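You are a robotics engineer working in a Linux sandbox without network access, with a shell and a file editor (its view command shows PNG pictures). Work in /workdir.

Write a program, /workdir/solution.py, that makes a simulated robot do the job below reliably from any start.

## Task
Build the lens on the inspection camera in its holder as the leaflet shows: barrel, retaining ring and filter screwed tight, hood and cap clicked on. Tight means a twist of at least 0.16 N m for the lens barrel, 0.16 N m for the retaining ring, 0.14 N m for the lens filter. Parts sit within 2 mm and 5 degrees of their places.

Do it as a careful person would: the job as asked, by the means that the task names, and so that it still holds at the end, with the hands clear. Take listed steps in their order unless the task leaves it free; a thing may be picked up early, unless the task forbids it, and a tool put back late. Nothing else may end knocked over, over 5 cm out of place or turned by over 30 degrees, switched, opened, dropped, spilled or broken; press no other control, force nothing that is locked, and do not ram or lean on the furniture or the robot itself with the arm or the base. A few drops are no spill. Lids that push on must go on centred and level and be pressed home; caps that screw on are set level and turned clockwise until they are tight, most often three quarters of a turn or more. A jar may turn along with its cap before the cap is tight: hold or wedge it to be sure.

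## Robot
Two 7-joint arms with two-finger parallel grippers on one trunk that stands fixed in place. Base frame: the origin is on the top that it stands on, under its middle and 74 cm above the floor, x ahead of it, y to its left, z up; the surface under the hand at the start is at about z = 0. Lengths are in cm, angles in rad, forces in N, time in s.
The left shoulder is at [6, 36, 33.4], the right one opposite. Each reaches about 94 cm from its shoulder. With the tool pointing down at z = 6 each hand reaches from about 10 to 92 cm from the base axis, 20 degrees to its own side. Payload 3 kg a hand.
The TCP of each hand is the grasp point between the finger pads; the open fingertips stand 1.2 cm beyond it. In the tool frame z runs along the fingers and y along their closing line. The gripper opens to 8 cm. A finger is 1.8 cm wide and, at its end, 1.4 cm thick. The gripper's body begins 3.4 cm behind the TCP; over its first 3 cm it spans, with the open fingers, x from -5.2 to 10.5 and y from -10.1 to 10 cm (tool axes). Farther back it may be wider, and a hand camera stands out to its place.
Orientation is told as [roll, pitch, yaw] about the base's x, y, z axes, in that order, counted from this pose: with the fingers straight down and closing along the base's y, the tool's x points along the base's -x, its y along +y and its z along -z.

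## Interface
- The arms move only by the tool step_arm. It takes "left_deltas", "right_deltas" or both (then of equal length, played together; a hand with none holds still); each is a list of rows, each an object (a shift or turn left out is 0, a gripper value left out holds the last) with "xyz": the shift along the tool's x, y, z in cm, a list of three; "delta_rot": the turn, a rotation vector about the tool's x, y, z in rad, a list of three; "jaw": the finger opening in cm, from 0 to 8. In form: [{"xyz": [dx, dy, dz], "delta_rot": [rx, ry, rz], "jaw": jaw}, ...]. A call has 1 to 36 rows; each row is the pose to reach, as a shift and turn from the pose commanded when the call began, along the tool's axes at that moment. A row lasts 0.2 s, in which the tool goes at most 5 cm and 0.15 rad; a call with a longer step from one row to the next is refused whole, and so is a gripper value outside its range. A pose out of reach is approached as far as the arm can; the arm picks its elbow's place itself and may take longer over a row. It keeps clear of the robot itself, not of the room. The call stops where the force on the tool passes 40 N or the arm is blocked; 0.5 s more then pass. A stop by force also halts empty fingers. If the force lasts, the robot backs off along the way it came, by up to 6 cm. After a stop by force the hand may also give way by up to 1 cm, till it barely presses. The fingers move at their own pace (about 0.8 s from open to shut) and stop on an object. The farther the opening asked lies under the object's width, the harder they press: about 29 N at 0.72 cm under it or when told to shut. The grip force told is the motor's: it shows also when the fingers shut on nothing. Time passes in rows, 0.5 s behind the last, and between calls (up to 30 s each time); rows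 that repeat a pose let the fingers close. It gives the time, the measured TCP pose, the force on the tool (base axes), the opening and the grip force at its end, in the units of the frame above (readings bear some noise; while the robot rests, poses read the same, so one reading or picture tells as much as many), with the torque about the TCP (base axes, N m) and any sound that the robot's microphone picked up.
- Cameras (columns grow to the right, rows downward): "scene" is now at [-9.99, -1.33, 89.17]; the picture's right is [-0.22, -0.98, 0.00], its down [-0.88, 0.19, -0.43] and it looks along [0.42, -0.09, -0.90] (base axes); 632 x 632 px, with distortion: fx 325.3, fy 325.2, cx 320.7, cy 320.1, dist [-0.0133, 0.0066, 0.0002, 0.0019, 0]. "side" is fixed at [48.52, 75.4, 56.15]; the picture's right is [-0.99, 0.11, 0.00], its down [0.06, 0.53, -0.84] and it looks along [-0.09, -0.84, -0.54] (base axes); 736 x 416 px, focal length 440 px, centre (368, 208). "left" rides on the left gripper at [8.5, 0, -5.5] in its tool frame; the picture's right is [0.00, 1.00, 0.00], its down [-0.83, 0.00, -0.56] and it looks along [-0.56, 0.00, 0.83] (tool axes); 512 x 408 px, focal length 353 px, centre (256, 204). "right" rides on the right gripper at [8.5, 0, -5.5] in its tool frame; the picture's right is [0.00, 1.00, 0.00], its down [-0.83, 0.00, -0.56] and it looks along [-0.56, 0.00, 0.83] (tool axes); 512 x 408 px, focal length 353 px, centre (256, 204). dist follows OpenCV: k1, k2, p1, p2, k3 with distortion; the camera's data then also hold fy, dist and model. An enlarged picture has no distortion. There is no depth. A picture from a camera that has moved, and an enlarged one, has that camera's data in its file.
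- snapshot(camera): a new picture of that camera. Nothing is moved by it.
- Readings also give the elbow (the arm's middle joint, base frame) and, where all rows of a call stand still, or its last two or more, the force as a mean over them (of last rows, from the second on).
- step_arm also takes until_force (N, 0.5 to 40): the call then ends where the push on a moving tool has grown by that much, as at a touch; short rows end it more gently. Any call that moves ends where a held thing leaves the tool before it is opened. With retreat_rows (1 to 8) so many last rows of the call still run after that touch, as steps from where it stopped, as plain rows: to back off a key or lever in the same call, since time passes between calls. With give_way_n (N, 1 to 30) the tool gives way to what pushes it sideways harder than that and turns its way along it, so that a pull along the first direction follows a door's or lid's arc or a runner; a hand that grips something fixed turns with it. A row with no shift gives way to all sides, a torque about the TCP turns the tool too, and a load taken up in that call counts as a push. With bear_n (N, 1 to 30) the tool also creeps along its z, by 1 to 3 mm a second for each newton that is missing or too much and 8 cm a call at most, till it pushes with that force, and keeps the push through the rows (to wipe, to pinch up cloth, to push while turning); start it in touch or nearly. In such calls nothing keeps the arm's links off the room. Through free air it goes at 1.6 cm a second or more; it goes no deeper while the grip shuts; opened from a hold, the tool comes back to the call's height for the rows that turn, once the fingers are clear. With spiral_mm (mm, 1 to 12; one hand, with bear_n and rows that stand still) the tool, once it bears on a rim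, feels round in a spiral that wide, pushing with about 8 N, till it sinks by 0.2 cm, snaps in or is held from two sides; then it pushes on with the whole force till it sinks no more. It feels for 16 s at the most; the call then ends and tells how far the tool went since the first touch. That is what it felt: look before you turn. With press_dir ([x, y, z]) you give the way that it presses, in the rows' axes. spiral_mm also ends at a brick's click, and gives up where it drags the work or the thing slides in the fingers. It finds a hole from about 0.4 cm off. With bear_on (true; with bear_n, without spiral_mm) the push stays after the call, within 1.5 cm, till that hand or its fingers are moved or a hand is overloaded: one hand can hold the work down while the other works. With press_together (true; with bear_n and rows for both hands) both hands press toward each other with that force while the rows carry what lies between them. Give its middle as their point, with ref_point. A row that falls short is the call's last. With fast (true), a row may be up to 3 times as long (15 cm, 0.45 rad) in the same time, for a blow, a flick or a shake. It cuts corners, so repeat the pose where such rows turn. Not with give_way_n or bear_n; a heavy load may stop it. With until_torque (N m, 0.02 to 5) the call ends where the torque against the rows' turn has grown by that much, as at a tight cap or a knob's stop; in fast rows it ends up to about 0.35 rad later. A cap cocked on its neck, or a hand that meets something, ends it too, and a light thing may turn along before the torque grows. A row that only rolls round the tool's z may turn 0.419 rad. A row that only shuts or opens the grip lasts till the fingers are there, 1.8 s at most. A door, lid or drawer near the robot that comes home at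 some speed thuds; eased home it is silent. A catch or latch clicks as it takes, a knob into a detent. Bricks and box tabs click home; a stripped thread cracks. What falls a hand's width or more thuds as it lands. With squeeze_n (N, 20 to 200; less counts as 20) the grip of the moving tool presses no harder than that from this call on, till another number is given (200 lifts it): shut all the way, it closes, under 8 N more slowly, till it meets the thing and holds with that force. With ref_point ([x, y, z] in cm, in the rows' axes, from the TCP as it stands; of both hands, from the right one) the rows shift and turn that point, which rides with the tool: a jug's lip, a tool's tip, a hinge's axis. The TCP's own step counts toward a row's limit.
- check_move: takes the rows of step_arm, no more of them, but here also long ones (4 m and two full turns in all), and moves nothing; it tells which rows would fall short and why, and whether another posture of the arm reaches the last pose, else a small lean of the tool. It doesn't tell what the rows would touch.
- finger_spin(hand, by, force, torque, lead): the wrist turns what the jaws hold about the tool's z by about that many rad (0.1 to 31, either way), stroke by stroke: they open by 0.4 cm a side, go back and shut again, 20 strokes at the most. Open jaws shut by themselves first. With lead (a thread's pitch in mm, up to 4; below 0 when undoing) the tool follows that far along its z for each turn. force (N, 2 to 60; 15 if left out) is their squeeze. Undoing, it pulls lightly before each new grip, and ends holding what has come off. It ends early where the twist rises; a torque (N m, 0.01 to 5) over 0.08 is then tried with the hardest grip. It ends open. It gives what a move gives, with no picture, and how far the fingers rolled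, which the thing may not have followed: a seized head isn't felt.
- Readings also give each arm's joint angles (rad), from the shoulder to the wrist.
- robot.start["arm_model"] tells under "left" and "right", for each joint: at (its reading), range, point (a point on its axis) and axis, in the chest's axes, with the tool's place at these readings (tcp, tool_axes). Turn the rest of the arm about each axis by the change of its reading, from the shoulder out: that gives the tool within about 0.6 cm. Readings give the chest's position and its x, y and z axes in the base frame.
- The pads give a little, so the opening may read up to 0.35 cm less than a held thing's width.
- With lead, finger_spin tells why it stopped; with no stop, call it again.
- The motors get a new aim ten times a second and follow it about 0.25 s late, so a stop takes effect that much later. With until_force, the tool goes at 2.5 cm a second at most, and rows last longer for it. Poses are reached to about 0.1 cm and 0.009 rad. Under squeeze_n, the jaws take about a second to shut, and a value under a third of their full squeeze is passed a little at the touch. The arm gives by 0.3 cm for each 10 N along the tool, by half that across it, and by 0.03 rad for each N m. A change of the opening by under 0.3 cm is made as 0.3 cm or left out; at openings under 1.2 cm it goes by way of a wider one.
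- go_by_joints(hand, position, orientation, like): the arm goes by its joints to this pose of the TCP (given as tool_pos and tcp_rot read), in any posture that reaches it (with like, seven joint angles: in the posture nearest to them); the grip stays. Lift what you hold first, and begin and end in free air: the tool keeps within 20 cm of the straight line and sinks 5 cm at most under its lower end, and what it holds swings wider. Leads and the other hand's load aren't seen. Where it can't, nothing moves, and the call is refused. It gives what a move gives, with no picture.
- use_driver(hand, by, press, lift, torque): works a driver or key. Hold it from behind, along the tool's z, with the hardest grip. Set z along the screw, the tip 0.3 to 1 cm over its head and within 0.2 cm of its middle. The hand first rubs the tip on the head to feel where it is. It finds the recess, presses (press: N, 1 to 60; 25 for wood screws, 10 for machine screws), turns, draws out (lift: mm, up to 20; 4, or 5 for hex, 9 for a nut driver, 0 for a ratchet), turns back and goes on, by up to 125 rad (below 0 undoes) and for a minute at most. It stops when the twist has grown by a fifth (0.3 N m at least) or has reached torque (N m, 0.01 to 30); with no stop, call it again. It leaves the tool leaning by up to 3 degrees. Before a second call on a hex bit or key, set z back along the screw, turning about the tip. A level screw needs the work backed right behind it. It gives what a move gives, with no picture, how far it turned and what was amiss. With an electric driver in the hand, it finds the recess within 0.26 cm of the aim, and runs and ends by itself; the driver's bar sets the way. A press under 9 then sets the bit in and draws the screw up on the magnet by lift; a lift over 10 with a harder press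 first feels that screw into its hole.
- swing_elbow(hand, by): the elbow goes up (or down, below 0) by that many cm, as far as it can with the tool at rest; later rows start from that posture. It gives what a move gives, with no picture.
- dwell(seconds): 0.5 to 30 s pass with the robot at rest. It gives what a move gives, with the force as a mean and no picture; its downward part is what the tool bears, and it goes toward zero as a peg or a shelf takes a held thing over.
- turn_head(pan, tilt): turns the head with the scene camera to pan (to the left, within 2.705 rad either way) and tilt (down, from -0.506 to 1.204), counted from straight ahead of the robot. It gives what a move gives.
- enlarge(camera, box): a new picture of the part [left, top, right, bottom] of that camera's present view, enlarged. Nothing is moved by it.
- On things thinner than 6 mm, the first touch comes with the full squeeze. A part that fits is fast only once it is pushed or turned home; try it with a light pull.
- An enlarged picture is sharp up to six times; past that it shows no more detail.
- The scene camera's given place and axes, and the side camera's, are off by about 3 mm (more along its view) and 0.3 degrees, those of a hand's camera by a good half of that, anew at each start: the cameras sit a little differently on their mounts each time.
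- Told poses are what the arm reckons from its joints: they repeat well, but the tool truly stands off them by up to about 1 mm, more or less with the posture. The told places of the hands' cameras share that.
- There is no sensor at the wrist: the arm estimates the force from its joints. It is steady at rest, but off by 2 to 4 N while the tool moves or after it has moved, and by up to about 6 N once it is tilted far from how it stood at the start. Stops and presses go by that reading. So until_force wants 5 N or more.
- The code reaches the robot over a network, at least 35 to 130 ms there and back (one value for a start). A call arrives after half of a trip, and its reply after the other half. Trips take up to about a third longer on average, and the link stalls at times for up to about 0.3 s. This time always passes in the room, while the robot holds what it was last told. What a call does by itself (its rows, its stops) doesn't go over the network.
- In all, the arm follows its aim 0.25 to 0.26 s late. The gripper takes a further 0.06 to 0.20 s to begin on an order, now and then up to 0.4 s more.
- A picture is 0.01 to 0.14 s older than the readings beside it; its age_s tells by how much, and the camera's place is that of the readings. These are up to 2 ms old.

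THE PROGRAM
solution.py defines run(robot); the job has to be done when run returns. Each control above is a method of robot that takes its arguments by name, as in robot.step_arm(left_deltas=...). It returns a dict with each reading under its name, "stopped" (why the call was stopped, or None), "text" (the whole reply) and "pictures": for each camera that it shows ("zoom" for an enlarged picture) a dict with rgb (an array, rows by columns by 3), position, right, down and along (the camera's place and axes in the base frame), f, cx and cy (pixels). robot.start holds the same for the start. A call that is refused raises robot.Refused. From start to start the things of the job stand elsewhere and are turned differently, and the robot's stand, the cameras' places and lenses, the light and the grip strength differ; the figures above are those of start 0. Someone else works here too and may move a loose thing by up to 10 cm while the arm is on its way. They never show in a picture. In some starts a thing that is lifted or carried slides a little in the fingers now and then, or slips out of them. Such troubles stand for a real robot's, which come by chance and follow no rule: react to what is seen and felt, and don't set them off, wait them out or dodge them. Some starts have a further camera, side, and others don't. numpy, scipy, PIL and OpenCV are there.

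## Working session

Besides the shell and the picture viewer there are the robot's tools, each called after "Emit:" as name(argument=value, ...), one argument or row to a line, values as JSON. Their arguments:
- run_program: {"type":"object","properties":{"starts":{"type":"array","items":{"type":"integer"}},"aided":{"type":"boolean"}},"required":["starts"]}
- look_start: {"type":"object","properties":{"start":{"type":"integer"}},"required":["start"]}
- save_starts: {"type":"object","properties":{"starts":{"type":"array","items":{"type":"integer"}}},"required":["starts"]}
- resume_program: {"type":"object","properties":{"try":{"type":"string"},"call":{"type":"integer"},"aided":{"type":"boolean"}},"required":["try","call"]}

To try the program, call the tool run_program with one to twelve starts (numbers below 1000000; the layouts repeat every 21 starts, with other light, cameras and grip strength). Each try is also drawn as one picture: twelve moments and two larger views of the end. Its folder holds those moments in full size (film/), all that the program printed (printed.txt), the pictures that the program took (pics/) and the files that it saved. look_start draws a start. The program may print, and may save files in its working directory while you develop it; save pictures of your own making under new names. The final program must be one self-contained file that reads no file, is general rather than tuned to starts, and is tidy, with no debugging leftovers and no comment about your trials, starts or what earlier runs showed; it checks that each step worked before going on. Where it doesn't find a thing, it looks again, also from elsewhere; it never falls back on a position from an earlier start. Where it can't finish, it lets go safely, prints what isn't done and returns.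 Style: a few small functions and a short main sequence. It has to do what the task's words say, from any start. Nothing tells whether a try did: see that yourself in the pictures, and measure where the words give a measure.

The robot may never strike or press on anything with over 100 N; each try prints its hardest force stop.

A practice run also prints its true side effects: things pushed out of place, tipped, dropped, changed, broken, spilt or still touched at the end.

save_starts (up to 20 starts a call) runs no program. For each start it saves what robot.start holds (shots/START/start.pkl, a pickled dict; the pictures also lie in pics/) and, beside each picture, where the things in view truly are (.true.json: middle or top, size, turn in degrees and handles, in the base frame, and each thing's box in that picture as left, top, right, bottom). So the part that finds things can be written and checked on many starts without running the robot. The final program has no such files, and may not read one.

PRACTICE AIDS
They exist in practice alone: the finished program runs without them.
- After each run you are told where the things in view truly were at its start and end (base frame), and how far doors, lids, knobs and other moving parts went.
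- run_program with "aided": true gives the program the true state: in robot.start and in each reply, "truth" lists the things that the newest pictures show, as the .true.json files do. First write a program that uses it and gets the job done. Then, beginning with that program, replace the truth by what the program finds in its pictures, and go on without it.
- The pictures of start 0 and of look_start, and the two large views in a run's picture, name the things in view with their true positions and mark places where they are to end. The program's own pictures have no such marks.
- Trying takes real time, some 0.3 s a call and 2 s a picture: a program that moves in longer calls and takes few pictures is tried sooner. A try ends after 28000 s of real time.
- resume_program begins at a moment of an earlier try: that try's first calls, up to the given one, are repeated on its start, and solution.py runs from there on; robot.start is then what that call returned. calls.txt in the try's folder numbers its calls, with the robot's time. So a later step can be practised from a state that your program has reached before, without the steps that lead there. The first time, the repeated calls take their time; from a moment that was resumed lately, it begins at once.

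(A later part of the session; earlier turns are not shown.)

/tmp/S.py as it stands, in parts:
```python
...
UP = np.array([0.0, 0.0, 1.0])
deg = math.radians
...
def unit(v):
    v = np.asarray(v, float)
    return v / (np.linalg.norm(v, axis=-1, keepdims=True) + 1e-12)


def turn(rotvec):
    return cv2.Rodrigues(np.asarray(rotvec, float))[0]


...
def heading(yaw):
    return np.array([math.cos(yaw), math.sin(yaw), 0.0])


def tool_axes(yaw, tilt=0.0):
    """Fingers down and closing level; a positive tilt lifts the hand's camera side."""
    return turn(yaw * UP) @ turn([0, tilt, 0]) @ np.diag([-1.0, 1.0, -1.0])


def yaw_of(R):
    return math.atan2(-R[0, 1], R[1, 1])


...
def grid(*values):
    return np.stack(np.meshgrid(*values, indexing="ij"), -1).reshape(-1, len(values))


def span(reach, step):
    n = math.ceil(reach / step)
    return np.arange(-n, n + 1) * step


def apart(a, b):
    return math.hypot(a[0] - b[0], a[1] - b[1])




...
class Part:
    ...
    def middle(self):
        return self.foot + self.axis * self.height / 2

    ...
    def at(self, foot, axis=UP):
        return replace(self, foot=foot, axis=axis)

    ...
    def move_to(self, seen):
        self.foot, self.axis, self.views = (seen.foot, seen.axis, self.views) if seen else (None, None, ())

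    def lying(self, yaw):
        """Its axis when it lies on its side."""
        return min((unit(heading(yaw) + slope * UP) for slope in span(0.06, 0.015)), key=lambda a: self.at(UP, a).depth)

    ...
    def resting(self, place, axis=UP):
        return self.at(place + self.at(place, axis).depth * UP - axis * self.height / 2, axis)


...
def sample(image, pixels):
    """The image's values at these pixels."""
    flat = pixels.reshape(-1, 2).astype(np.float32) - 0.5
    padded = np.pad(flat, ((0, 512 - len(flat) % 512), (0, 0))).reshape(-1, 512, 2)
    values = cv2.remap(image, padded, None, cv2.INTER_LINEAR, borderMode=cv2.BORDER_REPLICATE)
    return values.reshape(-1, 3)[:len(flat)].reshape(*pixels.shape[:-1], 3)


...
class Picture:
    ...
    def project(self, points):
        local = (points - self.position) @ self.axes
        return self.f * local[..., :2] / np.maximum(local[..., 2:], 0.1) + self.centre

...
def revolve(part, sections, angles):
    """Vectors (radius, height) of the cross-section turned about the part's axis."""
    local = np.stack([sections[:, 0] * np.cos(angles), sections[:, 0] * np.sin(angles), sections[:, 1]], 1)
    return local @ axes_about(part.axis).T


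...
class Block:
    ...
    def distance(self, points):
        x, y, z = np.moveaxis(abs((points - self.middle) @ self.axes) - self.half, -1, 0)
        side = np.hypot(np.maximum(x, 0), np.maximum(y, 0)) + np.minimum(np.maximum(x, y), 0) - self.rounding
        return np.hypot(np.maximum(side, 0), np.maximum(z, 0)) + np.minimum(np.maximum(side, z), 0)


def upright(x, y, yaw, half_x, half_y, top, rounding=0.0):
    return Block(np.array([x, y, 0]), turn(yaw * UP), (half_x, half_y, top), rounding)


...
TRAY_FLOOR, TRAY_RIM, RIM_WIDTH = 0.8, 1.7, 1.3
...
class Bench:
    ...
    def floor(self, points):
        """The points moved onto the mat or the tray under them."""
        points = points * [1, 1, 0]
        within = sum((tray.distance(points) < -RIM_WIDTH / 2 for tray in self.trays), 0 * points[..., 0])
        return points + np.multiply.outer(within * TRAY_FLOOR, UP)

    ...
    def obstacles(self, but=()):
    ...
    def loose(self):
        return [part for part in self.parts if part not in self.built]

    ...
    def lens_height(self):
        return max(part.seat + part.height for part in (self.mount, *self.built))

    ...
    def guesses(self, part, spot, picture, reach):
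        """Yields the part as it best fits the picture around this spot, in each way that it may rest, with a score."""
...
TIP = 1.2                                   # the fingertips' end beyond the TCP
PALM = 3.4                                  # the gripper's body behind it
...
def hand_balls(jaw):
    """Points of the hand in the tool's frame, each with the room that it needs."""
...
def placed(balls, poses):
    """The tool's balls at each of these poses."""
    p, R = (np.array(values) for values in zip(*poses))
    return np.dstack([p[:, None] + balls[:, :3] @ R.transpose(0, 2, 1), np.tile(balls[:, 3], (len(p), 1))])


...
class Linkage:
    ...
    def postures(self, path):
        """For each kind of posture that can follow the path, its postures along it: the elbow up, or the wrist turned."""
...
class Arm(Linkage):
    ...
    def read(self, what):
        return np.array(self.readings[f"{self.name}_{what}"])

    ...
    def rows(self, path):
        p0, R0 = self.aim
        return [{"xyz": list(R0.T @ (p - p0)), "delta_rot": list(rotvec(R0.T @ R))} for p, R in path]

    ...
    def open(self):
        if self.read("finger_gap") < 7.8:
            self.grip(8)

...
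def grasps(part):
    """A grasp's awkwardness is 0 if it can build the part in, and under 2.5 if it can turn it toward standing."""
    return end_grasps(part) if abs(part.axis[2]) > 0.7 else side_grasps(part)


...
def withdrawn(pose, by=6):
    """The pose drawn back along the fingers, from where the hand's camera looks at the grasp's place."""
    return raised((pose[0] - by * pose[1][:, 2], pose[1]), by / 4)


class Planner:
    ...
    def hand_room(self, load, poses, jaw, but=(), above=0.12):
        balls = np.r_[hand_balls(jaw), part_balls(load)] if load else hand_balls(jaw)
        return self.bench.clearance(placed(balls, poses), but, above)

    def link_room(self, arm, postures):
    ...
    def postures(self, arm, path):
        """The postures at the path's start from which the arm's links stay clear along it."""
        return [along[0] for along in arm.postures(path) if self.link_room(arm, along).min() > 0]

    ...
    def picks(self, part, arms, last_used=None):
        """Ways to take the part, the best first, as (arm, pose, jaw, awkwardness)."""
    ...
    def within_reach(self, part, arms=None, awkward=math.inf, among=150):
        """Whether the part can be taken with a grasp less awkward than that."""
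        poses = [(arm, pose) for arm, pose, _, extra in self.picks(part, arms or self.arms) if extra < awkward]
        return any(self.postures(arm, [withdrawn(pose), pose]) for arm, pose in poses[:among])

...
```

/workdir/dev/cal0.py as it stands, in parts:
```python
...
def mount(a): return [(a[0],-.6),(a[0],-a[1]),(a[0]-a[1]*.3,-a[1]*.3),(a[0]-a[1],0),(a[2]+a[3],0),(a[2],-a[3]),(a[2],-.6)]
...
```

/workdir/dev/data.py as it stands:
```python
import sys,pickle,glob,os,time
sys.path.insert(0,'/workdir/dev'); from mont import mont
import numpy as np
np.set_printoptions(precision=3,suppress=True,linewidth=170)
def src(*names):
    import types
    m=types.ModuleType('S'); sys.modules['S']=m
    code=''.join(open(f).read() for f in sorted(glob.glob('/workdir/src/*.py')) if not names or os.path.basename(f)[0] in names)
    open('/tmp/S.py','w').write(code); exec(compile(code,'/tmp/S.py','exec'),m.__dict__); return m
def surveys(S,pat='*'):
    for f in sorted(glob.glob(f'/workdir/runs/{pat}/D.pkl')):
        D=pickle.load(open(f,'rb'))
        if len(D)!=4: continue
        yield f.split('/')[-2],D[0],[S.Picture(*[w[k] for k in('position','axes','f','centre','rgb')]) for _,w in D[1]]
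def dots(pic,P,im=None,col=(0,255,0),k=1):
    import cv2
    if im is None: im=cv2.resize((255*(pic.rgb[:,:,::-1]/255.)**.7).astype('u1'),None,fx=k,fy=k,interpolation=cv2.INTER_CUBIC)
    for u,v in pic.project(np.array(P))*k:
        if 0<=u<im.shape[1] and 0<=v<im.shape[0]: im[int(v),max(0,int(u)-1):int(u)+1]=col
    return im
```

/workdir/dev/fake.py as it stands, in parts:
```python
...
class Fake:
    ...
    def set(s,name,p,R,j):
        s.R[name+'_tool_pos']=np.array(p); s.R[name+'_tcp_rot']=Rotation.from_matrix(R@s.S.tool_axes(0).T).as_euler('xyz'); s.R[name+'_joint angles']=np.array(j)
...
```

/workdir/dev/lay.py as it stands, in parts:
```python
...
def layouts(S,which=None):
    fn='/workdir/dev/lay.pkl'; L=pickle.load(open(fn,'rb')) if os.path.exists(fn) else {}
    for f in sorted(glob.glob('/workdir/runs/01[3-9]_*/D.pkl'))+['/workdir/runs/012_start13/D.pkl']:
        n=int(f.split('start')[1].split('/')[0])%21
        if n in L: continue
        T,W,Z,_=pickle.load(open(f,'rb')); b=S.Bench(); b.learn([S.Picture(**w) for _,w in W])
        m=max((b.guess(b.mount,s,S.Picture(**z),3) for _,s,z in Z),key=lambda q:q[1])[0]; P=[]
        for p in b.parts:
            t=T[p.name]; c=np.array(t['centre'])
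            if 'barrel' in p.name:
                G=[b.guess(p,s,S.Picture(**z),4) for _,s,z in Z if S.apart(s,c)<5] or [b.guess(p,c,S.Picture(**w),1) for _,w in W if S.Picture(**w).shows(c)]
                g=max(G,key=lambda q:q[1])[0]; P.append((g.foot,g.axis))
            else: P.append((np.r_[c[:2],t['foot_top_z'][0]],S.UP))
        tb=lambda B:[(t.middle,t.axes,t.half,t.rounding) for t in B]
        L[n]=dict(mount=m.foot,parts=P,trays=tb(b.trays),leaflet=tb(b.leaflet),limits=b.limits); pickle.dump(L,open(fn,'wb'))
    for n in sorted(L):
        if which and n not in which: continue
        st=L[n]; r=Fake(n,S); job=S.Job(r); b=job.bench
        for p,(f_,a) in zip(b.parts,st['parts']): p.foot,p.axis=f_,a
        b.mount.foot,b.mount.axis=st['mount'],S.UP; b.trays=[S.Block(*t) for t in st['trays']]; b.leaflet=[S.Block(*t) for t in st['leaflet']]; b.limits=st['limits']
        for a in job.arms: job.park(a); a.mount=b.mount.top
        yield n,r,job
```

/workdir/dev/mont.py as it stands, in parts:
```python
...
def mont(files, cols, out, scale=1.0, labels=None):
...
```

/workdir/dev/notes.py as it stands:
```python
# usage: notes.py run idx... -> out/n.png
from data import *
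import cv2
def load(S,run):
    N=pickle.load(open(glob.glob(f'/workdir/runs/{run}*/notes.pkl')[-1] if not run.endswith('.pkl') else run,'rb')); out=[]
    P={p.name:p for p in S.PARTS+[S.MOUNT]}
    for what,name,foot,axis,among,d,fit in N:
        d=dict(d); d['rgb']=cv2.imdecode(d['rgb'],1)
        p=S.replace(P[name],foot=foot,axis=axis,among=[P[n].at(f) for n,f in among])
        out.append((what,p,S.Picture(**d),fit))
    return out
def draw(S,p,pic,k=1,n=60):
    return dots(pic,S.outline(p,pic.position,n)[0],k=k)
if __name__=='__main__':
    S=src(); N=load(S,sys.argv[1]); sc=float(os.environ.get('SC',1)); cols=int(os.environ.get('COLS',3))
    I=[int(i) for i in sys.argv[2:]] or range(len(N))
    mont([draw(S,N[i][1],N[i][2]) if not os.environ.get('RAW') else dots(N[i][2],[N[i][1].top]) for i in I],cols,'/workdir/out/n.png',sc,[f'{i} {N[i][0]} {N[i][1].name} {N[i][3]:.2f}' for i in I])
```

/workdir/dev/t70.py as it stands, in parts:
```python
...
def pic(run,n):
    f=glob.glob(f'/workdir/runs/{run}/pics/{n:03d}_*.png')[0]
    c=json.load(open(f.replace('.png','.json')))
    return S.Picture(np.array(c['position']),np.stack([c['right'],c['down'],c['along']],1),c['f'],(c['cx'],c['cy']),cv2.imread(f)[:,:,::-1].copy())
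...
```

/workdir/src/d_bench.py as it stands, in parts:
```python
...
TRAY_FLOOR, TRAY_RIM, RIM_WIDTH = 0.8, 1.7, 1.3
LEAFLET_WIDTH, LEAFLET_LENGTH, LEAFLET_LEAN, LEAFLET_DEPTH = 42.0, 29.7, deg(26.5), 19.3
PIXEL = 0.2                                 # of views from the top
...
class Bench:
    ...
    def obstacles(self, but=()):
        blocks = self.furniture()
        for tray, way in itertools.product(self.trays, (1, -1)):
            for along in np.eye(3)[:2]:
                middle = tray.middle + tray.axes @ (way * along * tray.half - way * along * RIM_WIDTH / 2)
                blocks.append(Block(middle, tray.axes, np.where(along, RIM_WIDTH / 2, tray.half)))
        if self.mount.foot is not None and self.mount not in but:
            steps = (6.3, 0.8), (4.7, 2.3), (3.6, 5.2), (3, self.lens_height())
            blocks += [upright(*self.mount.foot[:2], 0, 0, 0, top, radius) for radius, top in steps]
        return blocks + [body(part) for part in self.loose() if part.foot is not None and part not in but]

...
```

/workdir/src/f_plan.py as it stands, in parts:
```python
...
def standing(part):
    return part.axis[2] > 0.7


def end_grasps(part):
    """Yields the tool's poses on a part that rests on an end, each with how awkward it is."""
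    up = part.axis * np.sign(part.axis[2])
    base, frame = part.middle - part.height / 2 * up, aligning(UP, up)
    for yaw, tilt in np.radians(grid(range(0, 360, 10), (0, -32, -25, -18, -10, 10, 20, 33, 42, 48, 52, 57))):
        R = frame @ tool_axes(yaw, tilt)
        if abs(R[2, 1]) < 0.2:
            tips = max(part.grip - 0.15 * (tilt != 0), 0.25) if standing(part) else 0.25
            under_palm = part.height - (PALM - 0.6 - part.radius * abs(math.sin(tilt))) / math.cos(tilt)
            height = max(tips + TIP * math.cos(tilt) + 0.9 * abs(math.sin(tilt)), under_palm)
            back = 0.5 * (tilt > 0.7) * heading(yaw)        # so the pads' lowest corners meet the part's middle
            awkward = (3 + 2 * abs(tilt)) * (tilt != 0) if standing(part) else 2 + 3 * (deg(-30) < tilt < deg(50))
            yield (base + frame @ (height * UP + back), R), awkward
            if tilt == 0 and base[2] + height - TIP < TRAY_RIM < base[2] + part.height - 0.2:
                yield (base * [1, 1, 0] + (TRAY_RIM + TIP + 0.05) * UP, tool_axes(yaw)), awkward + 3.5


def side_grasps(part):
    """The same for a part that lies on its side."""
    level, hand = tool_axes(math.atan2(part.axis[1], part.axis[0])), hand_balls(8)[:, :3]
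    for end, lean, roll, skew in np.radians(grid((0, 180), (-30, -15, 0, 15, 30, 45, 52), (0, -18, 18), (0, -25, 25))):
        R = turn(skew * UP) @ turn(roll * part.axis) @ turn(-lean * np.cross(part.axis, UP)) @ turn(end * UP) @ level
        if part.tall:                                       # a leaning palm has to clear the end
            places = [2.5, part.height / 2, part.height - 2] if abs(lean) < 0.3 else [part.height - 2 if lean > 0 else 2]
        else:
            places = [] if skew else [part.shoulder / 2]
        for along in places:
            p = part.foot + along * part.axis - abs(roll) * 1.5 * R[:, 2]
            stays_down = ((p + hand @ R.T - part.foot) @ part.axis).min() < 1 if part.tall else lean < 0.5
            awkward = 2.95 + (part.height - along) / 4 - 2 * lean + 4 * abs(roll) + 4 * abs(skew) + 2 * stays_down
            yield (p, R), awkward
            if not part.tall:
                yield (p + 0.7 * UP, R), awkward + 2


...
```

View /tmp/m.png

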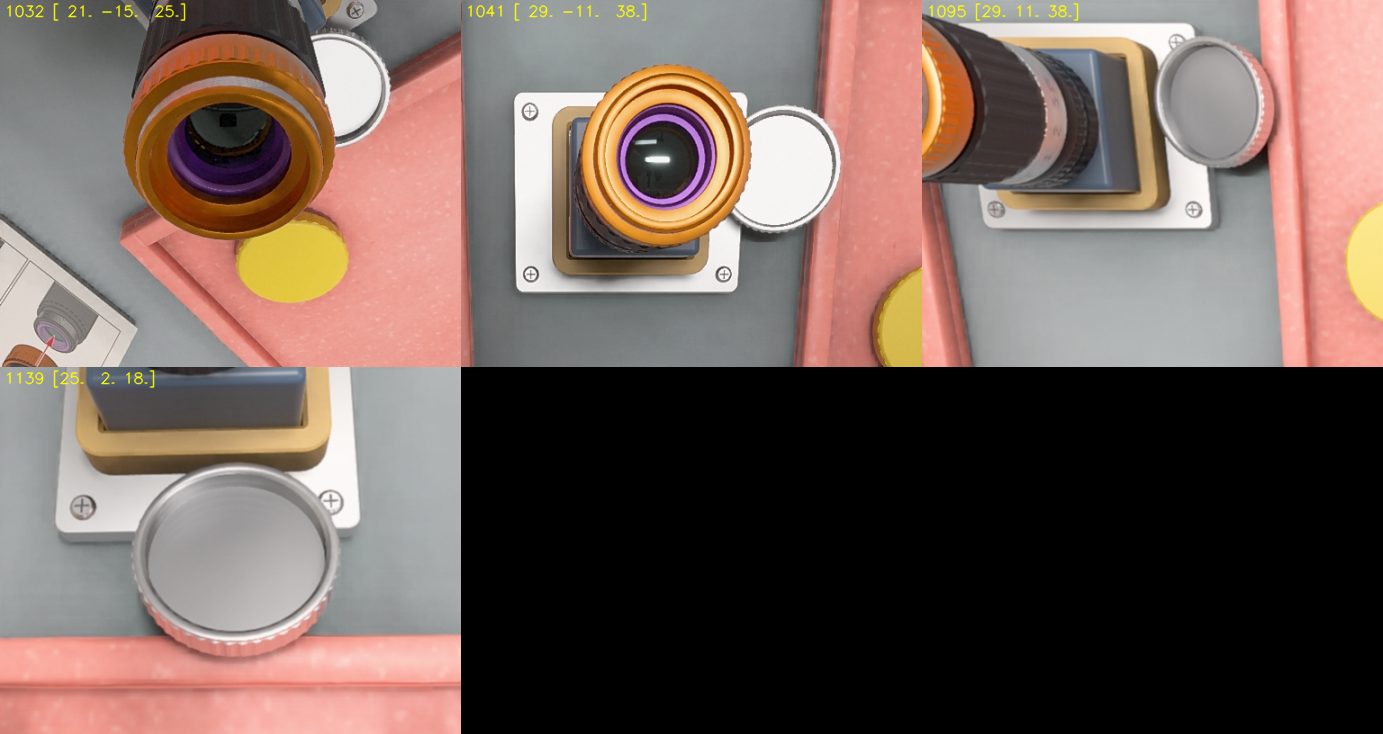

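```bash
cd /workdir/dev; cat > t82.py <<'E'
from lay import *
import t70
S=src(); S.log=S.note=lambda *a:None
for n,r,job in layouts(S,[20]):
    b=job.bench; print(b.mount.foot); b.built=b.parts[:12]
    for p in b.built: p.foot=np.r_[b.mount.foot[:2],p.seat]; p.axis=S.UP
    f=b.parts[12]; f.astray=True; f.move_to(None)
    pc=t70.pic('049_start1007',1139); pc=S.Picture(pc.position,pc.axes,pc.f,pc.centre,pc.rgb)
    for seen,score in b.guesses(f,np.array([25,-1.9,2.0]),pc,1.5): print(score,seen.middle,seen.axis)
    seen=max(b.guesses(f,np.array([25,-1.9,2.0]),pc,1.5),key=lambda q:q[1])[0]
    f.move_to(seen)
    P=job.planner.picks(f,job.arms); print(len(P))
    for arm,pose,jaw,aw in P[:40]:
        print(arm.name,pose[0],pose[1][:,2],np.degrees(S.yaw_of(pose[1])).round(),jaw,aw,len(job.planner.postures(arm,[S.withdrawn(pose),pose])),len(arm.postures([S.withdrawn(pose),pose])))
    G=list(S.grasps(f)); rows=[]
    for pose,aw in G:
        balls=S.placed(S.hand_balls(5.5),[pose])[0]
        d=np.array([blk.distance(balls[:,:3])-balls[:,3] for blk in b.obstacles([f])])
        i,j=np.unravel_index(d.argmin(),d.shape)
        rows.append((d.min(),i,j,pose,job.planner.hand_room(None,[pose],5.5,[f])[0]))
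    obs=b.obstacles([f])
    for d,i,j,pose,hr in sorted(rows,key=lambda r:-r[0])[:25]:
        print(round(d,2),round(hr,2),obs[i].half,obs[i].rounding,S.hand_balls(5.5)[j],pose[1][:,2],np.degrees(S.yaw_of(pose[1])).round(),pose[0])
E
python3 t82.py
```

```text
[25.871 -7.709  4.6  ]
0.2835848221631138 [25.33  -2.532  0.7  ] [0. 0. 1.]
0.18361327822864112 [25.298 -2.629  2.4  ] [-0.347 -0.938  0.   ]
0.38205732714285817 [25.032 -2.214  0.7  ] [-0. -0. -1.]
0.5164450841191682 [25.145 -1.951  1.662] [ 0.006  0.224 -0.975]
0
-0.18 -0.18 (0, 0, np.float64(13.7)) 3 [10.1   0.   -5.9   0.45] [ 0.29  -0.647 -0.705] 110.0 [24.968 -1.707  2.7  ]
-0.18 -0.18 (0, 0, np.float64(13.7)) 3 [10.1   0.   -5.9   0.45] [ 0.149 -0.683 -0.715] 100.0 [25.052 -1.685  2.706]
-0.18 -0.18 (0, 0, np.float64(13.7)) 3 [10.1   0.   -5.9   0.45] [ 0.004 -0.696 -0.718] 90.0 [25.139 -1.677  2.708]
-0.24 -0.24 (0, 0, np.float64(13.7)) 3 [10.1  -1.8  -5.9   0.45] [-0.142 -0.683 -0.716] 80.0 [25.226 -1.685  2.707]
-0.31 -0.31 (0, 0, np.float64(13.7)) 3 [10.1  -1.8  -5.9   0.45] [-0.283 -0.646 -0.709] 70.0 [25.31  -1.707  2.702]
-0.35 -0.35 (0, 0, np.float64(13.7)) 3 [10.1   1.8  -5.9   0.45] [ 0.423 -0.586 -0.691] 119.0 [24.889 -1.743  2.692]
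-0.44 -0.44 (0, 0, np.float64(13.7)) 3 [10.1   1.8  -5.9   0.45] [ 0.543 -0.505 -0.671] 129.0 [24.818 -1.791  2.68 ]
-0.46 -0.46 (0, 0, np.float64(13.7)) 3 [10.1   0.   -5.9   0.45] [ 0.004 -0.63  -0.776] 90.0 [25.139 -1.686  2.747]
-0.51 -0.51 (0, 0, np.float64(13.7)) 3 [10.1  -1.8  -5.9   0.45] [-0.133 -0.619 -0.774] 80.0 [25.226 -1.694  2.745]
-0.53 -0.53 (0, 0, np.float64(13.7)) 3 [10.1   1.8  -5.9   0.45] [ 0.141 -0.619 -0.773] 100.0 [25.052 -1.694  2.745]
-0.57 -0.57 (0, 0, np.float64(13.7)) 3 [10.1  -1.8  -5.9   0.45] [-0.266 -0.584 -0.767] 70.0 [25.31  -1.716  2.741]
-0.59 -0.59 (0, 0, np.float64(13.7)) 3 [10.1   1.8  -5.9   0.45] [ 0.273 -0.584 -0.764] 110.0 [24.968 -1.716  2.739]
-0.6 -0.6 (0, 0, 2.3) 4.7 [ 0.   -3.45  1.2   0.  ] [-0.416 -0.586 -0.696] 61.0 [25.389 -1.743  2.694]
-0.62 -0.62 (0, 0, np.float64(13.7)) 3 [10.1  -1.8  -5.9   0.45] [-0.39  -0.527 -0.755] 61.0 [25.389 -1.752  2.733]
-0.63 -0.63 (0, 0, np.float64(13.7)) 3 [10.1   1.8  -5.9   0.45] [ 0.398 -0.528 -0.75 ] 119.0 [24.889 -1.751  2.73 ]
-0.66 -0.66 (0, 0, np.float64(13.7)) 3 [10.1   1.8  -5.9   0.45] [ 0.51  -0.451 -0.732] 129.0 [24.817 -1.8    2.719]
-0.75 -0.75 (0, 0, np.float64(13.7)) 3 [10.1   0.   -5.9   0.45] [ 0.004 -0.575 -0.818] 90.0 [25.139 -1.692  2.77 ]
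-0.8 -0.8 (0, 0, np.float64(13.7)) 3 [10.1  -1.8  -5.9   0.45] [-0.125 -0.564 -0.817] 80.0 [25.225 -1.699  2.769]
-0.82 -0.82 (0, 0, np.float64(13.7)) 3 [10.1   1.8  -5.9   0.45] [ 0.133 -0.564 -0.815] 100.0 [25.052 -1.699  2.768]
-0.85 -0.85 (0, 0, np.float64(13.7)) 3 [-4.95  0.   -5.    0.45] [ 0.005 -0.327 -0.945] -90.0 [25.139 -2.184  2.68 ]
-0.85 -0.85 (0, 0, np.float64(13.7)) 3 [10.1  -1.8  -5.9   0.45] [-0.25  -0.531 -0.81 ] 70.0 [25.31  -1.721  2.764]
-0.86 -0.86 (0, 0, 2.3) 4.7 [0.   4.15 1.2  0.  ] [ 0.607 -0.356 -0.71 ] 139.0 [24.756 -1.86   2.705]
-0.87 -0.87 (0, 0, np.float64(13.7)) 3 [10.1   1.8  -5.9   0.45] [ 0.258 -0.531 -0.807] 110.0 [24.968 -1.721  2.762]
-0.87 -0.87 (0, 0, np.float64(13.7)) 3 [-4.95  0.   -5.    0.45] [ 0.186 -0.296 -0.937] -70.0 [25.139 -2.184  2.68 ]
-0.89 -0.89 (0, 0, np.float64(13.7)) 3 [10.1  -1.8  -5.9   0.45] [-0.367 -0.477 -0.798] 61.0 [25.389 -1.757  2.756]
```

```bash
cd /workdir/dev; cat > t83.py <<'E'
from lay import *
import cv2
S=src(); S.log=S.note=lambda *a:None
L=pickle.load(open('lay.pkl','rb')); ims=[];labs=[]; seen=set(); PIC={}
for f in sorted(glob.glob('/workdir/runs/01[3-9]_*/D.pkl'))+['/workdir/runs/012_start13/D.pkl']:
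    n=int(f.split('start')[1].split('/')[0])%21
    if n in seen: continue
    seen.add(n); T,W,Z,_=pickle.load(open(f,'rb')); m=L[n]['mount']
    zs=[S.Picture(**z) for _,s,z in Z if S.apart(s,m)<4]
    p=min(zs,key=lambda p:S.apart(p.position,m))
    pts=S.grid(m[0]-S.span(7.5,.05),m[1]-S.span(7.5,.05),[0.8]).reshape(301,301,3)
    im=S.sample(p.rgb,p.project(pts))[:,:,::-1].copy()
    for k in range(10,301,20): im[k,148:153]=(0,255,0); im[148:153,k]=(0,255,0)
    ims.append(im); labs.append(f'{n} {(p.position-m).round()}')
mont(ims,6,'/tmp/m.png',0.85,labs)
E
python3 t83.py
```

```text
(no output)
```

View /tmp/m.png

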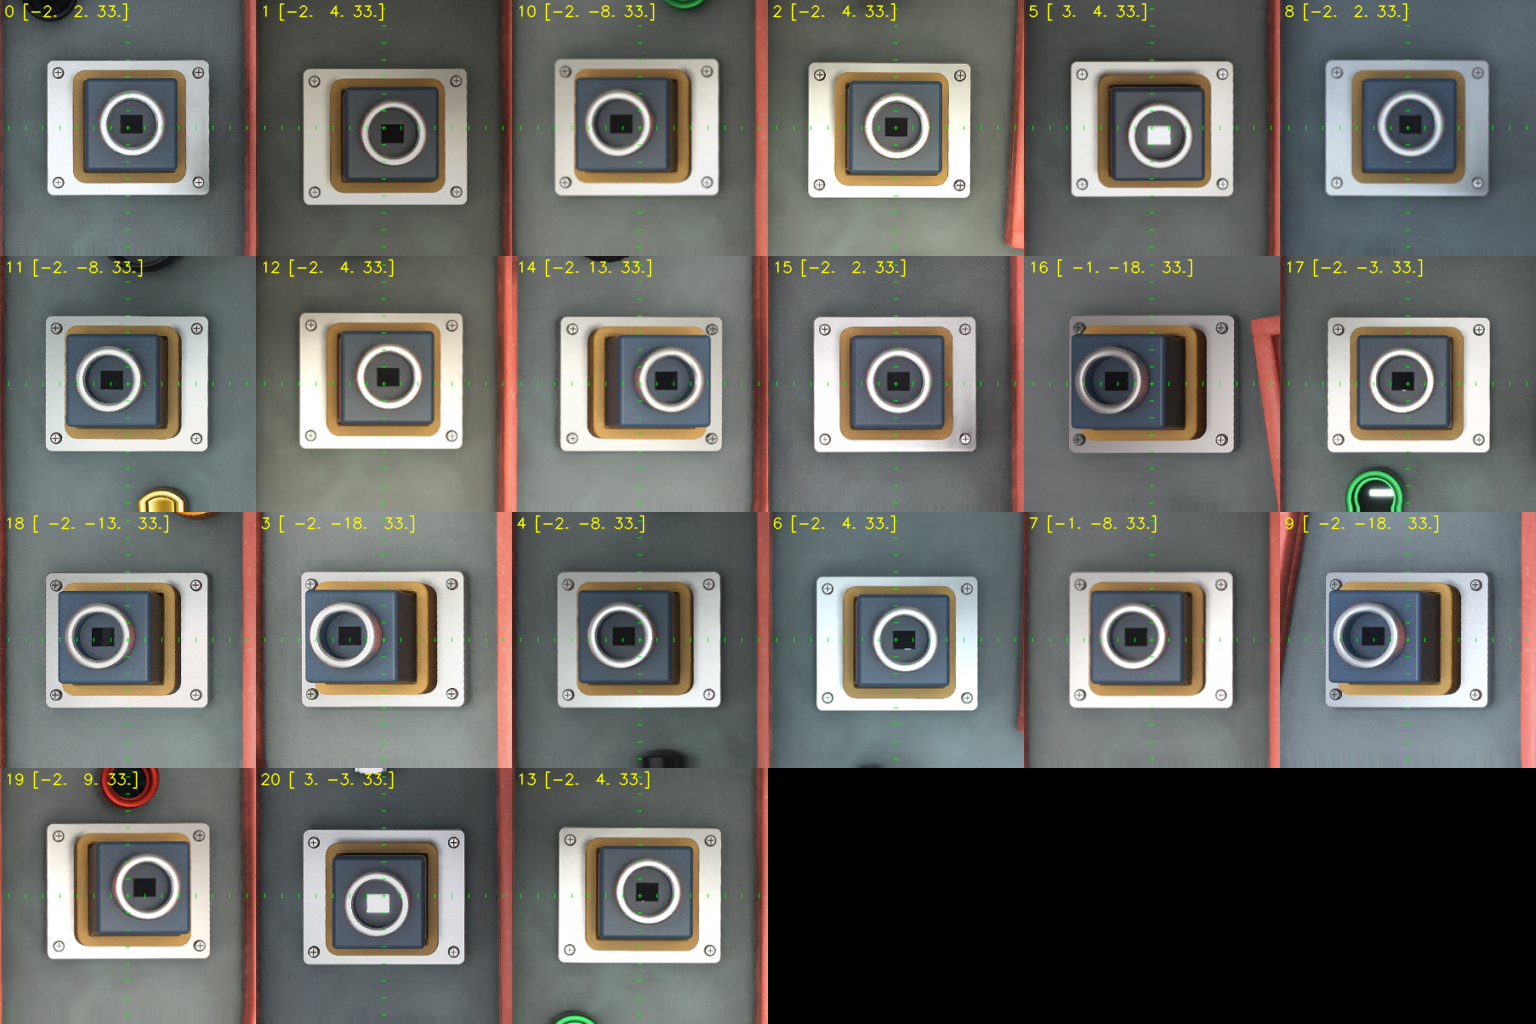

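```bash
cd /workdir/dev; cat > t84.py <<'E'
# reach of parts dropped beside the holder
from lay import *
import collections
S=src(); S.log=S.note=lambda *a:None
rng=np.random.default_rng(int(os.environ.get('SEED',0))); R=collections.defaultdict(list)
def dense(part):
    sides=np.roll(part.profile,-1,0)-part.profile
    sec=np.array([c+s*k for c,s in zip(part.profile,sides) for k in np.linspace(0,1,int(np.linalg.norm(s)/.2)+2)[:-1]])
    return part.foot+S.revolve(part,np.repeat(sec,24,0),np.tile(np.arange(24)*np.pi/12,len(sec)))
def true_blocks(b,f):
    x,y=b.mount.foot[:2]
    B=[S.upright(x,y,0,3.95,4.75,.8),S.upright(x,y,0,2.5,2.5,2.2,.7),S.upright(x,y,0,2.45,2.45,4.6),S.upright(x,y,0,0,0,b.lens_height(),2.4 if len(b.built)>7 else 1.7)]
    return B+[o for o in b.obstacles([f,b.mount]) if o.distance(b.mount.foot)<20]
def drop(b,f,B):
    while True:
        d=rng.uniform(4.5,10); a=rng.uniform(0,6.28); xy=b.mount.foot[:2]+d*S.heading(a)[:2]; u=rng.random()
        up=S.UP if u<.55 else -S.UP
        if f.tall: cands=[S.unit(S.heading(yaw)+s*S.UP) for yaw in [rng.uniform(0,6.28)] for s in np.arange(-.3,.31,.02)]
        elif u>.92: cands=[f.lying(rng.uniform(0,6.28))]
        else: cands=[up]+[S.turn(l*S.heading(y))@up for l in np.radians(np.arange(4,40,4)) for y in np.radians(np.arange(0,360,30))]
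        best=None
        for ax in cands:
            p=f.resting(np.r_[xy,0],ax); P=dense(p); z=b.floor(P)[:,2]; lift=max(0,(z-P[:,2]).max())
            while min(o.distance(P+lift*S.UP).min() for o in B)<-0.01 and lift<1.5: lift+=.05
            if lift<1.5 and (best is None or p.middle[2]+lift<best.middle[2]): best=p.at(p.foot+lift*S.UP,ax)
        if best is not None and np.degrees(np.arccos(abs(best.axis[2])))!=36 and best.lowest-b.floor(best.middle)[2]<0.85 and abs(abs(best.axis[2])-np.cos(np.radians(36)))>1e-6: return best,d
fn='/tmp/drops.pkl'; D=pickle.load(open(fn,'rb')) if os.path.exists(fn) else {}
for n,r,job in layouts(S,[0,3,5,9,16,20]):
    b=job.bench; orig=[(p.foot,p.axis) for p in b.parts]
    for i in range(25):
        k=(i*7+n)%15
        for p,o in zip(b.parts,orig): p.foot,p.axis=o
        b.built=b.parts[:k]; f=b.parts[k]
        if (n,i) not in D:
            q,d=drop(b,f,true_blocks(b,f)); D[n,i]=q.foot,q.axis,d; pickle.dump(D,open(fn,'wb'))
        f.foot,f.axis,d=D[n,i]; ok=job.planner.within_reach(f)
        kind='lying' if abs(f.axis[2])<.7 else ('up' if f.axis[2]>0 else 'down')+('' if abs(f.axis[2])>.999 else ' propped')
        R[kind].append(ok)
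        if not ok: print(n,i,f.name,kind,(f.middle-b.mount.foot*[1,1,0]),f.axis,'picks',len(job.planner.picks(f,job.arms)),flush=True)
print({k:f'{sum(v)}/{len(v)}' for k,v in R.items()},sum(map(sum,R.values())))
E
time python3 t84.py
```

```text
0 5 long spacer up propped [-5.208 -3.492  1.225] [-0.07   0.     0.998] picks 26
0 18 front lens cell up propped [ 0.218 -4.583  1.861] [ 0.    -0.53   0.848] picks 0
0 22 third lens cell down propped [-1.232  5.037  1.311] [-0.    -0.407 -0.914] picks 0
3 3 scale ring lying [-6.846  0.491  2.36 ] [ 0.158 -0.987  0.   ] picks 0
3 11 long spacer down propped [ 4.955 -0.58   1.663] [-0.06   0.035 -0.998] picks 8
3 15 aperture stop up propped [-0.743 -4.789  1.534] [ 0.    -0.53   0.848] picks 0
5 0 long spacer down propped [-1.518 -5.04   1.623] [ 0.     0.208 -0.978] picks 0
5 16 lens filter lying [ 6.659 -0.355  2.4  ] [0.578 0.816 0.   ] picks 0
9 0 scale ring lying [-1.998  4.062  3.16 ] [-0.091  0.996  0.   ] picks 0
9 3 rear lens cell up propped [-4.813 -2.525  1.134] [-0.469  0.     0.883] picks 0
9 12 aperture stop down propped [-5.144 -0.185  1.13 ] [ 0.276 -0.    -0.961] picks 0
9 21 front lens cell up propped [ 5.367 -2.37   0.995] [ 0.139 -0.     0.99 ] picks 0
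16 2 rear lens cell up propped [-5.094  2.317  1.087] [-0.407  0.     0.914] picks 0
16 5 front lens cell down propped [-2.785 -5.302  1.402] [ 0.     0.407 -0.914] picks 0
16 10 retaining ring down propped [-5.08  -4.249  1.499] [ 0.276 -0.    -0.961] picks 0
16 22 long spacer down propped [0.09  5.143 1.493] [-0.    -0.407 -0.914] picks 0
16 23 lens filter down propped [ 4.979 -4.893  1.495] [-0.352 -0.203 -0.914] picks 0
20 3 retaining ring lying [-4.955  3.575  2.735] [ 0.901  0.434 -0.015] picks 0
20 4 aperture stop up propped [-4.768  4.438  1.09 ] [-0.469  0.     0.883] picks 0
20 18 retaining ring down propped [-0.634 -6.26   2.381] [-0.    -0.53  -0.848] picks 0
20 19 aperture stop lying [3.535 5.183 2.45 ] [ 0.872 -0.489  0.   ] picks 0
20 22 scale ring up propped [-5.061 -3.452  1.738] [-0.407 -0.235  0.883] picks 16
20 23 short spacer up [-7.158 -4.674  0.6  ] [0. 0. 1.] picks 0
20 24 iris ring up propped [7.825 0.693 1.776] [-0.469  0.     0.883] picks 0
{'down propped': '28/37', 'lying': '18/23', 'up propped': '34/43', 'down': '17/17', 'up': '29/30'} 126
real	5m31.177s
user	5m28.873s
sys	0m2.380s
```

```bash
cd /workdir; python3 - <<'E'
s=open('src/d_bench.py').read()
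s=s.replace('''            steps = (6.3, 0.8), (4.7, 2.3), (3.6, 5.2), (3, self.lens_height())
            blocks += [upright(*self.mount.foot[:2], 0, 0, 0, top, radius) for radius, top in steps]
''','''            lens = 0, 0, self.lens_height(), max(part.radius for part in (self.mount, *self.built)) + 0.35
            blocks += [upright(*self.mount.foot[:2], 0, *sizes) for sizes in (*HOLDER, lens)]
''')
s=s.replace('''LEAFLET_WIDTH, LEAFLET_LENGTH,''','''HOLDER = (3.8, 4.6, 0.8, 0.35), (2.5, 2.5, 2.3, 0.85), (2.3, 2.3, 4.7, 0.35)    # its plate and collar, and the camera
LEAFLET_WIDTH, LEAFLET_LENGTH,''',1)
open('src/d_bench.py','w').write(s)
s=open('src/f_plan.py').read()
s=s.replace('(0, -32, -25, -18, -10, 10, 20, 33, 42, 48, 52, 57)','(0, -55, -43, -32, -25, -18, -10, 10, 20, 33, 42, 48, 52, 57, 68)')
open('src/f_plan.py','w').write(s)
E
cd dev; time python3 t84.py
```

```text
3 3 scale ring lying [-6.846  0.491  2.36 ] [ 0.158 -0.987  0.   ] picks 0
5 16 lens filter lying [ 6.659 -0.355  2.4  ] [0.578 0.816 0.   ] picks 0
16 10 retaining ring down propped [-5.08  -4.249  1.499] [ 0.276 -0.    -0.961] picks 0
16 23 lens filter down propped [ 4.979 -4.893  1.495] [-0.352 -0.203 -0.914] picks 0
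20 3 retaining ring lying [-4.955  3.575  2.735] [ 0.901  0.434 -0.015] picks 0
20 4 aperture stop up propped [-4.768  4.438  1.09 ] [-0.469  0.     0.883] picks 0
20 19 aperture stop lying [3.535 5.183 2.45 ] [ 0.872 -0.489  0.   ] picks 0
20 22 scale ring up propped [-5.061 -3.452  1.738] [-0.407 -0.235  0.883] picks 16
20 23 short spacer up [-7.158 -4.674  0.6  ] [0. 0. 1.] picks 4
20 24 iris ring up propped [7.825 0.693 1.776] [-0.469  0.     0.883] picks 26
{'down propped': '35/37', 'lying': '19/23', 'up propped': '40/43', 'down': '17/17', 'up': '29/30'} 140
real	1m35.012s
user	1m32.574s
sys	0m2.563s
```

```bash
cd /workdir/dev; cat > t85.py <<'E'
from lay import *
S=src(); S.log=S.note=lambda *a:None
D=pickle.load(open('/tmp/drops.pkl','rb'))
for n,r,job in layouts(S,[16,20]):
    b=job.bench; orig=[(p.foot,p.axis) for p in b.parts]
    for i in {16:(10,23),20:(4,22,23,24)}[n]:
        k=(i*7+n)%15
        for p,o in zip(b.parts,orig): p.foot,p.axis=o
        b.built=b.parts[:k]; f=b.parts[k]; f.foot,f.axis,d=D[n,i]
        print('==',n,i,f.name,f.middle,b.mount.foot,[(p.name,round(S.apart(p.middle,f.middle),1)) for p in b.loose()[1:] if S.apart(p.middle,f.middle)<10])
        for arm,pose,jaw,aw in job.planner.picks(f,job.arms)[:4]:
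            A=arm.postures([S.withdrawn(pose),pose])
            print('  pick',arm.name,pose[0],pose[1][:,2],np.degrees(S.yaw_of(pose[1])).round(),jaw,aw,[job.planner.link_room(arm,a).min().round(1) for a in A])
        rows=[]; obs=b.obstacles([f]); jaw=2*f.radius+.7; HB=S.hand_balls(jaw)
        for pose,aw in S.grasps(f):
            balls=S.placed(HB,[pose])[0]
            d=np.array([blk.distance(balls[:,:3])-balls[:,3] for blk in obs]+[balls[:,2]-balls[:,3]-b.floor(balls[:,:3])[:,2]-.12])
            a,j=np.unravel_index(d.argmin(),d.shape); rows.append((d.min(),a,j,pose))
        for d,a,j,pose in sorted(rows,key=lambda r:-r[0])[:5]:
            print('  ',round(d,2),(np.round(obs[a].half,1),obs[a].rounding) if a<len(obs) else 'floor',HB[j],pose[1][:,2],np.degrees(S.yaw_of(pose[1])).round(),pose[0])
E
python3 t85.py
```

```text
== 16 10 retaining ring [25.349  3.154  1.499] [30.428  7.403  4.6  ] []
   -0.21 (array([10.4,  0.6,  1.7]), 0.0) [-0.9   4.14  1.2   0.  ] [ 0.632  0.35  -0.691] -141.0 [25.143  3.154  2.216]
   -0.32 (array([10.4,  0.6,  1.7]), 0.0) [-0.9   3.44  1.2   0.  ] [ 0.747  0.095 -0.658] -170.0 [25.143  3.154  2.216]
   -0.33 (array([10.4,  0.6,  1.7]), 0.0) [ 0.9  -3.44  1.2   0.  ] [ 0.416  0.087 -0.905] 29.0 [25.186  3.154  2.064]
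   -0.33 (array([10.4,  0.6,  1.7]), 0.0) [-0.9   3.44  1.2   0.  ] [ 0.838  0.116 -0.533] -170.0 [24.67   3.068  2.078]
   -0.33 (array([10.4,  0.6,  1.7]), 0.0) [ 0.9  -3.44  1.2   0.  ] [ 0.555  0.054 -0.83 ] 10.0 [25.164  3.154  2.142]
== 16 23 lens filter [35.407  2.51   1.495] [30.428  7.403  4.6  ] []
   -0.18 (array([2.5, 2.5, 2.3]), 0.85) [-0.9  -4.15  1.2   0.  ] [-0.352 -0.203 -0.914] -168.0 [35.671  2.662  2.18 ]
   -0.25 (array([2.5, 2.5, 2.3]), 0.85) [-0.9  -4.15  1.2   0.  ] [-0.506 -0.223 -0.833] -168.0 [35.719  2.69   2.306]
   -0.3 (array([2.5, 2.5, 2.3]), 0.85) [0.9  4.15 1.2  0.  ] [-0.793 -0.243 -0.558] 12.0 [35.775  2.723  2.451]
   -0.34 (array([ 0. ,  0. , 13.7]), np.float64(2.77)) [-4.95 -1.8  -9.3   0.45] [-0.188 -0.177 -0.966] -168.0 [35.719  2.69   2.306]
   -0.4 (array([2.5, 2.5, 2.3]), 0.85) [0.   4.15 1.2  0.  ] [-0.767 -0.334 -0.548] 21.0 [35.775  2.723  2.451]
== 20 4 aperture stop [21.103 -3.271  1.09 ] [25.871 -7.709  4.6  ] [('retaining ring', 8.9)]
   -0.44 (array([10.4,  0.6,  1.7]), 0.0) [-0.9  -3.45  1.2   0.  ] [ 0.318  0.059 -0.946] 162.0 [20.569 -3.271  2.095]
   -0.44 (array([10.4,  0.6,  1.7]), 0.0) [0.9  3.45 1.2  0.  ] [ 0.318  0.059 -0.946] -18.0 [20.569 -3.271  2.095]
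   -0.45 (array([0. , 0. , 8.2]), np.float64(2.1)) [-4.95 -1.8  -5.    0.45] [ 0.157  0.117 -0.981] -18.0 [20.523 -3.271  2.181]
   -0.46 (array([10.4,  0.6,  1.7]), 0.0) [0.9  3.45 1.2  0.  ] [ 0.144  0.059 -0.988] -9.0 [20.523 -3.271  2.181]
   -0.46 (array([10.4,  0.6,  1.7]), 0.0) [-0.9  -3.45  1.2   0.  ] [ 0.178  0.054 -0.983] 171.0 [20.531 -3.271  2.167]
== 20 22 scale ring [ 20.81  -11.16    1.738] [25.871 -7.709  4.6  ] [('retaining ring', 6.9)]
  pick right [ 20.363 -11.418   2.709] [ 0.407  0.235 -0.883] 48.0 5.42 1.0 []
  pick left [ 20.363 -11.418   2.709] [ 0.407  0.235 -0.883] 48.0 5.42 1.0 [np.float64(-0.6)]
  pick right [ 20.367 -11.416   2.698] [ 0.495  0.355 -0.793] 48.0 5.42 4.3490658503988655 []
  pick left [ 20.367 -11.416   2.698] [ 0.495  0.355 -0.793] -132.0 5.42 4.3490658503988655 [np.float64(-2.1), np.float64(-2.1), np.float64(-2.1)]
   0.23 (array([0., 0., 1.]), np.float64(2.39)) [0.9  4.16 0.   0.  ] [ 0.495  0.355 -0.793] 48.0 [ 20.367 -11.416   2.698]
   0.23 (array([0., 0., 1.]), np.float64(2.39)) [-0.9  -4.16  0.    0.  ] [ 0.495  0.355 -0.793] -132.0 [ 20.367 -11.416   2.698]
   0.16 (array([0., 0., 1.]), np.float64(2.39)) [0.9  4.16 0.   0.  ] [ 0.407  0.235 -0.883] 48.0 [ 20.363 -11.418   2.709]
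   0.09 (array([0., 0., 1.]), np.float64(2.39)) [-0.9  -4.51 -1.    0.  ] [ 0.569  0.464 -0.679] -132.0 [ 20.328 -11.438   2.784]
   0.05 (array([10.3,  0.6,  1.7]), 0.0) [ 0.9  -4.11  1.2   0.  ] [ 0.516  0.333 -0.789] 39.0 [ 20.367 -11.416   2.698]
== 20 23 short spacer [ 18.713 -12.383   0.6  ] [25.871 -7.709  4.6  ] [('retaining ring', 5.6)]
  pick left [ 18.713 -12.883   1.944] [ 0.     0.669 -0.743] -90.0 4.8 4.466076571675237 [np.float64(-4.3), np.float64(-4.3), np.float64(-4.3)]
  pick right [ 18.713 -12.883   1.944] [ 0.     0.669 -0.743] -90.0 4.8 4.466076571675237 []
  pick left [ 18.713 -12.883   1.944] [ 0.     0.669 -0.743] -90.0 4.1 4.466076571675237 [np.float64(-4.3), np.float64(-4.3), np.float64(-4.3)]
  pick right [ 18.713 -12.883   1.944] [ 0.     0.669 -0.743] -90.0 4.1 4.466076571675237 []
   0.09 (array([3.8, 4.6, 0.8]), 0.35) [-0.9   3.45  1.2   0.  ] [ 0.     0.669 -0.743] -90.0 [ 18.713 -12.883   1.944]
   -0.06 (array([0., 0., 1.]), np.float64(2.39)) [ 0.9  -3.45  1.2   0.  ] [ 0.     0.342 -0.94 ] -90.0 [ 18.713 -12.383   1.885]
   -0.07 (array([3.8, 4.6, 0.8]), 0.35) [ 0.   -3.45  1.2   0.  ] [ 0.     0.309 -0.951] 90.0 [ 18.713 -12.383   1.869]
   -0.1 (array([0., 0., 1.]), np.float64(2.39)) [-4.95  0.   -5.    0.45] [ 0.513 -0.43  -0.743] 140.0 [ 18.33  -12.061   1.944]
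   -0.1 (array([0., 0., 1.]), np.float64(2.39)) [-4.95 -1.8  -5.    0.45] [ 0.579 -0.335 -0.743] 150.0 [ 18.28  -12.133   1.944]
== 20 24 iris ring [33.696 -7.016  1.776] [25.871 -7.709  4.6  ] [('lens filter', 1.8)]
  pick right [33.605 -7.016  3.012] [-0.643 -0.    -0.766] -0.0 6.199999999999999 6.373647782712288 [np.float64(-3.5), np.float64(-3.5), np.float64(-3.5)]
  pick left [33.605 -7.016  3.012] [-0.643 -0.    -0.766] -0.0 6.199999999999999 6.373647782712288 [np.float64(-3.5), np.float64(-3.5), np.float64(-3.5)]
  pick right [33.599 -6.929  3.008] [-0.63  -0.161 -0.759] 9.0 6.199999999999999 6.373647782712288 [np.float64(-3.4), np.float64(-3.4), np.float64(-3.4)]
  pick right [33.599 -7.103  3.008] [-0.63   0.161 -0.759] -9.0 6.199999999999999 6.373647782712288 [np.float64(-3.0), np.float64(-3.0), np.float64(-3.0)]
   0.98 (array([0. , 0. , 0.7]), np.float64(2.4)) [-0.9   2.75  1.2   0.  ] [-0.643 -0.    -0.766] -0.0 [33.605 -7.016  3.012]
   0.85 (array([0. , 0. , 0.7]), np.float64(2.4)) [-0.9  -2.75  1.2   0.  ] [-0.63  -0.161 -0.759] 9.0 [33.599 -6.929  3.008]
   0.82 (array([0. , 0. , 0.7]), np.float64(2.4)) [-0.9   2.75  1.2   0.  ] [-0.63   0.161 -0.759] -9.0 [33.599 -7.103  3.008]
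   0.74 floor [-0.9  -4.15  1.2   0.  ] [-0.593  0.317 -0.74 ] -18.0 [33.579 -7.187  2.998]
   0.69 (array([0. , 0. , 0.6]), np.float64(2.69)) [-2.1  9.8 -3.8  0.5] [-0.593 -0.317 -0.74 ] 18.0 [33.579 -6.845  2.998]
```

```bash
cd /workdir; python3 - <<'E'
s=open('src/f_plan.py').read()
old=s[s.index("            tips = max(part.grip"):s.index("def side_grasps")]
new='''            tips = max(part.grip - 0.15 * (tilt != 0), 0.25) if standing(part) else 0.25
            corner = TIP * math.cos(tilt) + 0.9 * abs(math.sin(tilt))
            height = max(tips + corner, part.height - (PALM - 0.6 - part.radius * abs(math.sin(tilt))) / math.cos(tilt))
            back = 0.5 * (tilt > 0.7) * heading(yaw)        # so the pads' lowest corners meet the part's middle
            awkward = (3 + 2 * abs(tilt)) * (tilt != 0) if standing(part) else 2 + 3 * (deg(-30) < tilt < deg(50))
            yield (base + frame @ (height * UP + back), R), awkward
            if base[2] + height - corner < TRAY_RIM < base[2] + part.height - 0.2:
                yield (np.r_[part.middle[:2], TRAY_RIM + corner + 0.05] + back, tool_axes(yaw, tilt)), awkward + 3.5


'''
s=s.replace(old,new)
open('src/f_plan.py','w').write(s)
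E
cd dev; time python3 t84.py
```

```text
3 3 scale ring lying [-6.846  0.491  2.36 ] [ 0.158 -0.987  0.   ] picks 0
5 16 lens filter lying [ 6.659 -0.355  2.4  ] [0.578 0.816 0.   ] picks 0
20 3 retaining ring lying [-4.955  3.575  2.735] [ 0.901  0.434 -0.015] picks 0
20 4 aperture stop up propped [-4.768  4.438  1.09 ] [-0.469  0.     0.883] picks 0
20 19 aperture stop lying [3.535 5.183 2.45 ] [ 0.872 -0.489  0.   ] picks 0
20 23 short spacer up [-7.158 -4.674  0.6  ] [0. 0. 1.] picks 4
20 24 iris ring up propped [7.825 0.693 1.776] [-0.469  0.     0.883] picks 26
{'down propped': '37/37', 'lying': '19/23', 'up propped': '41/43', 'down': '17/17', 'up': '29/30'} 143
real	2m4.442s
user	2m2.873s
sys	0m1.736s
```

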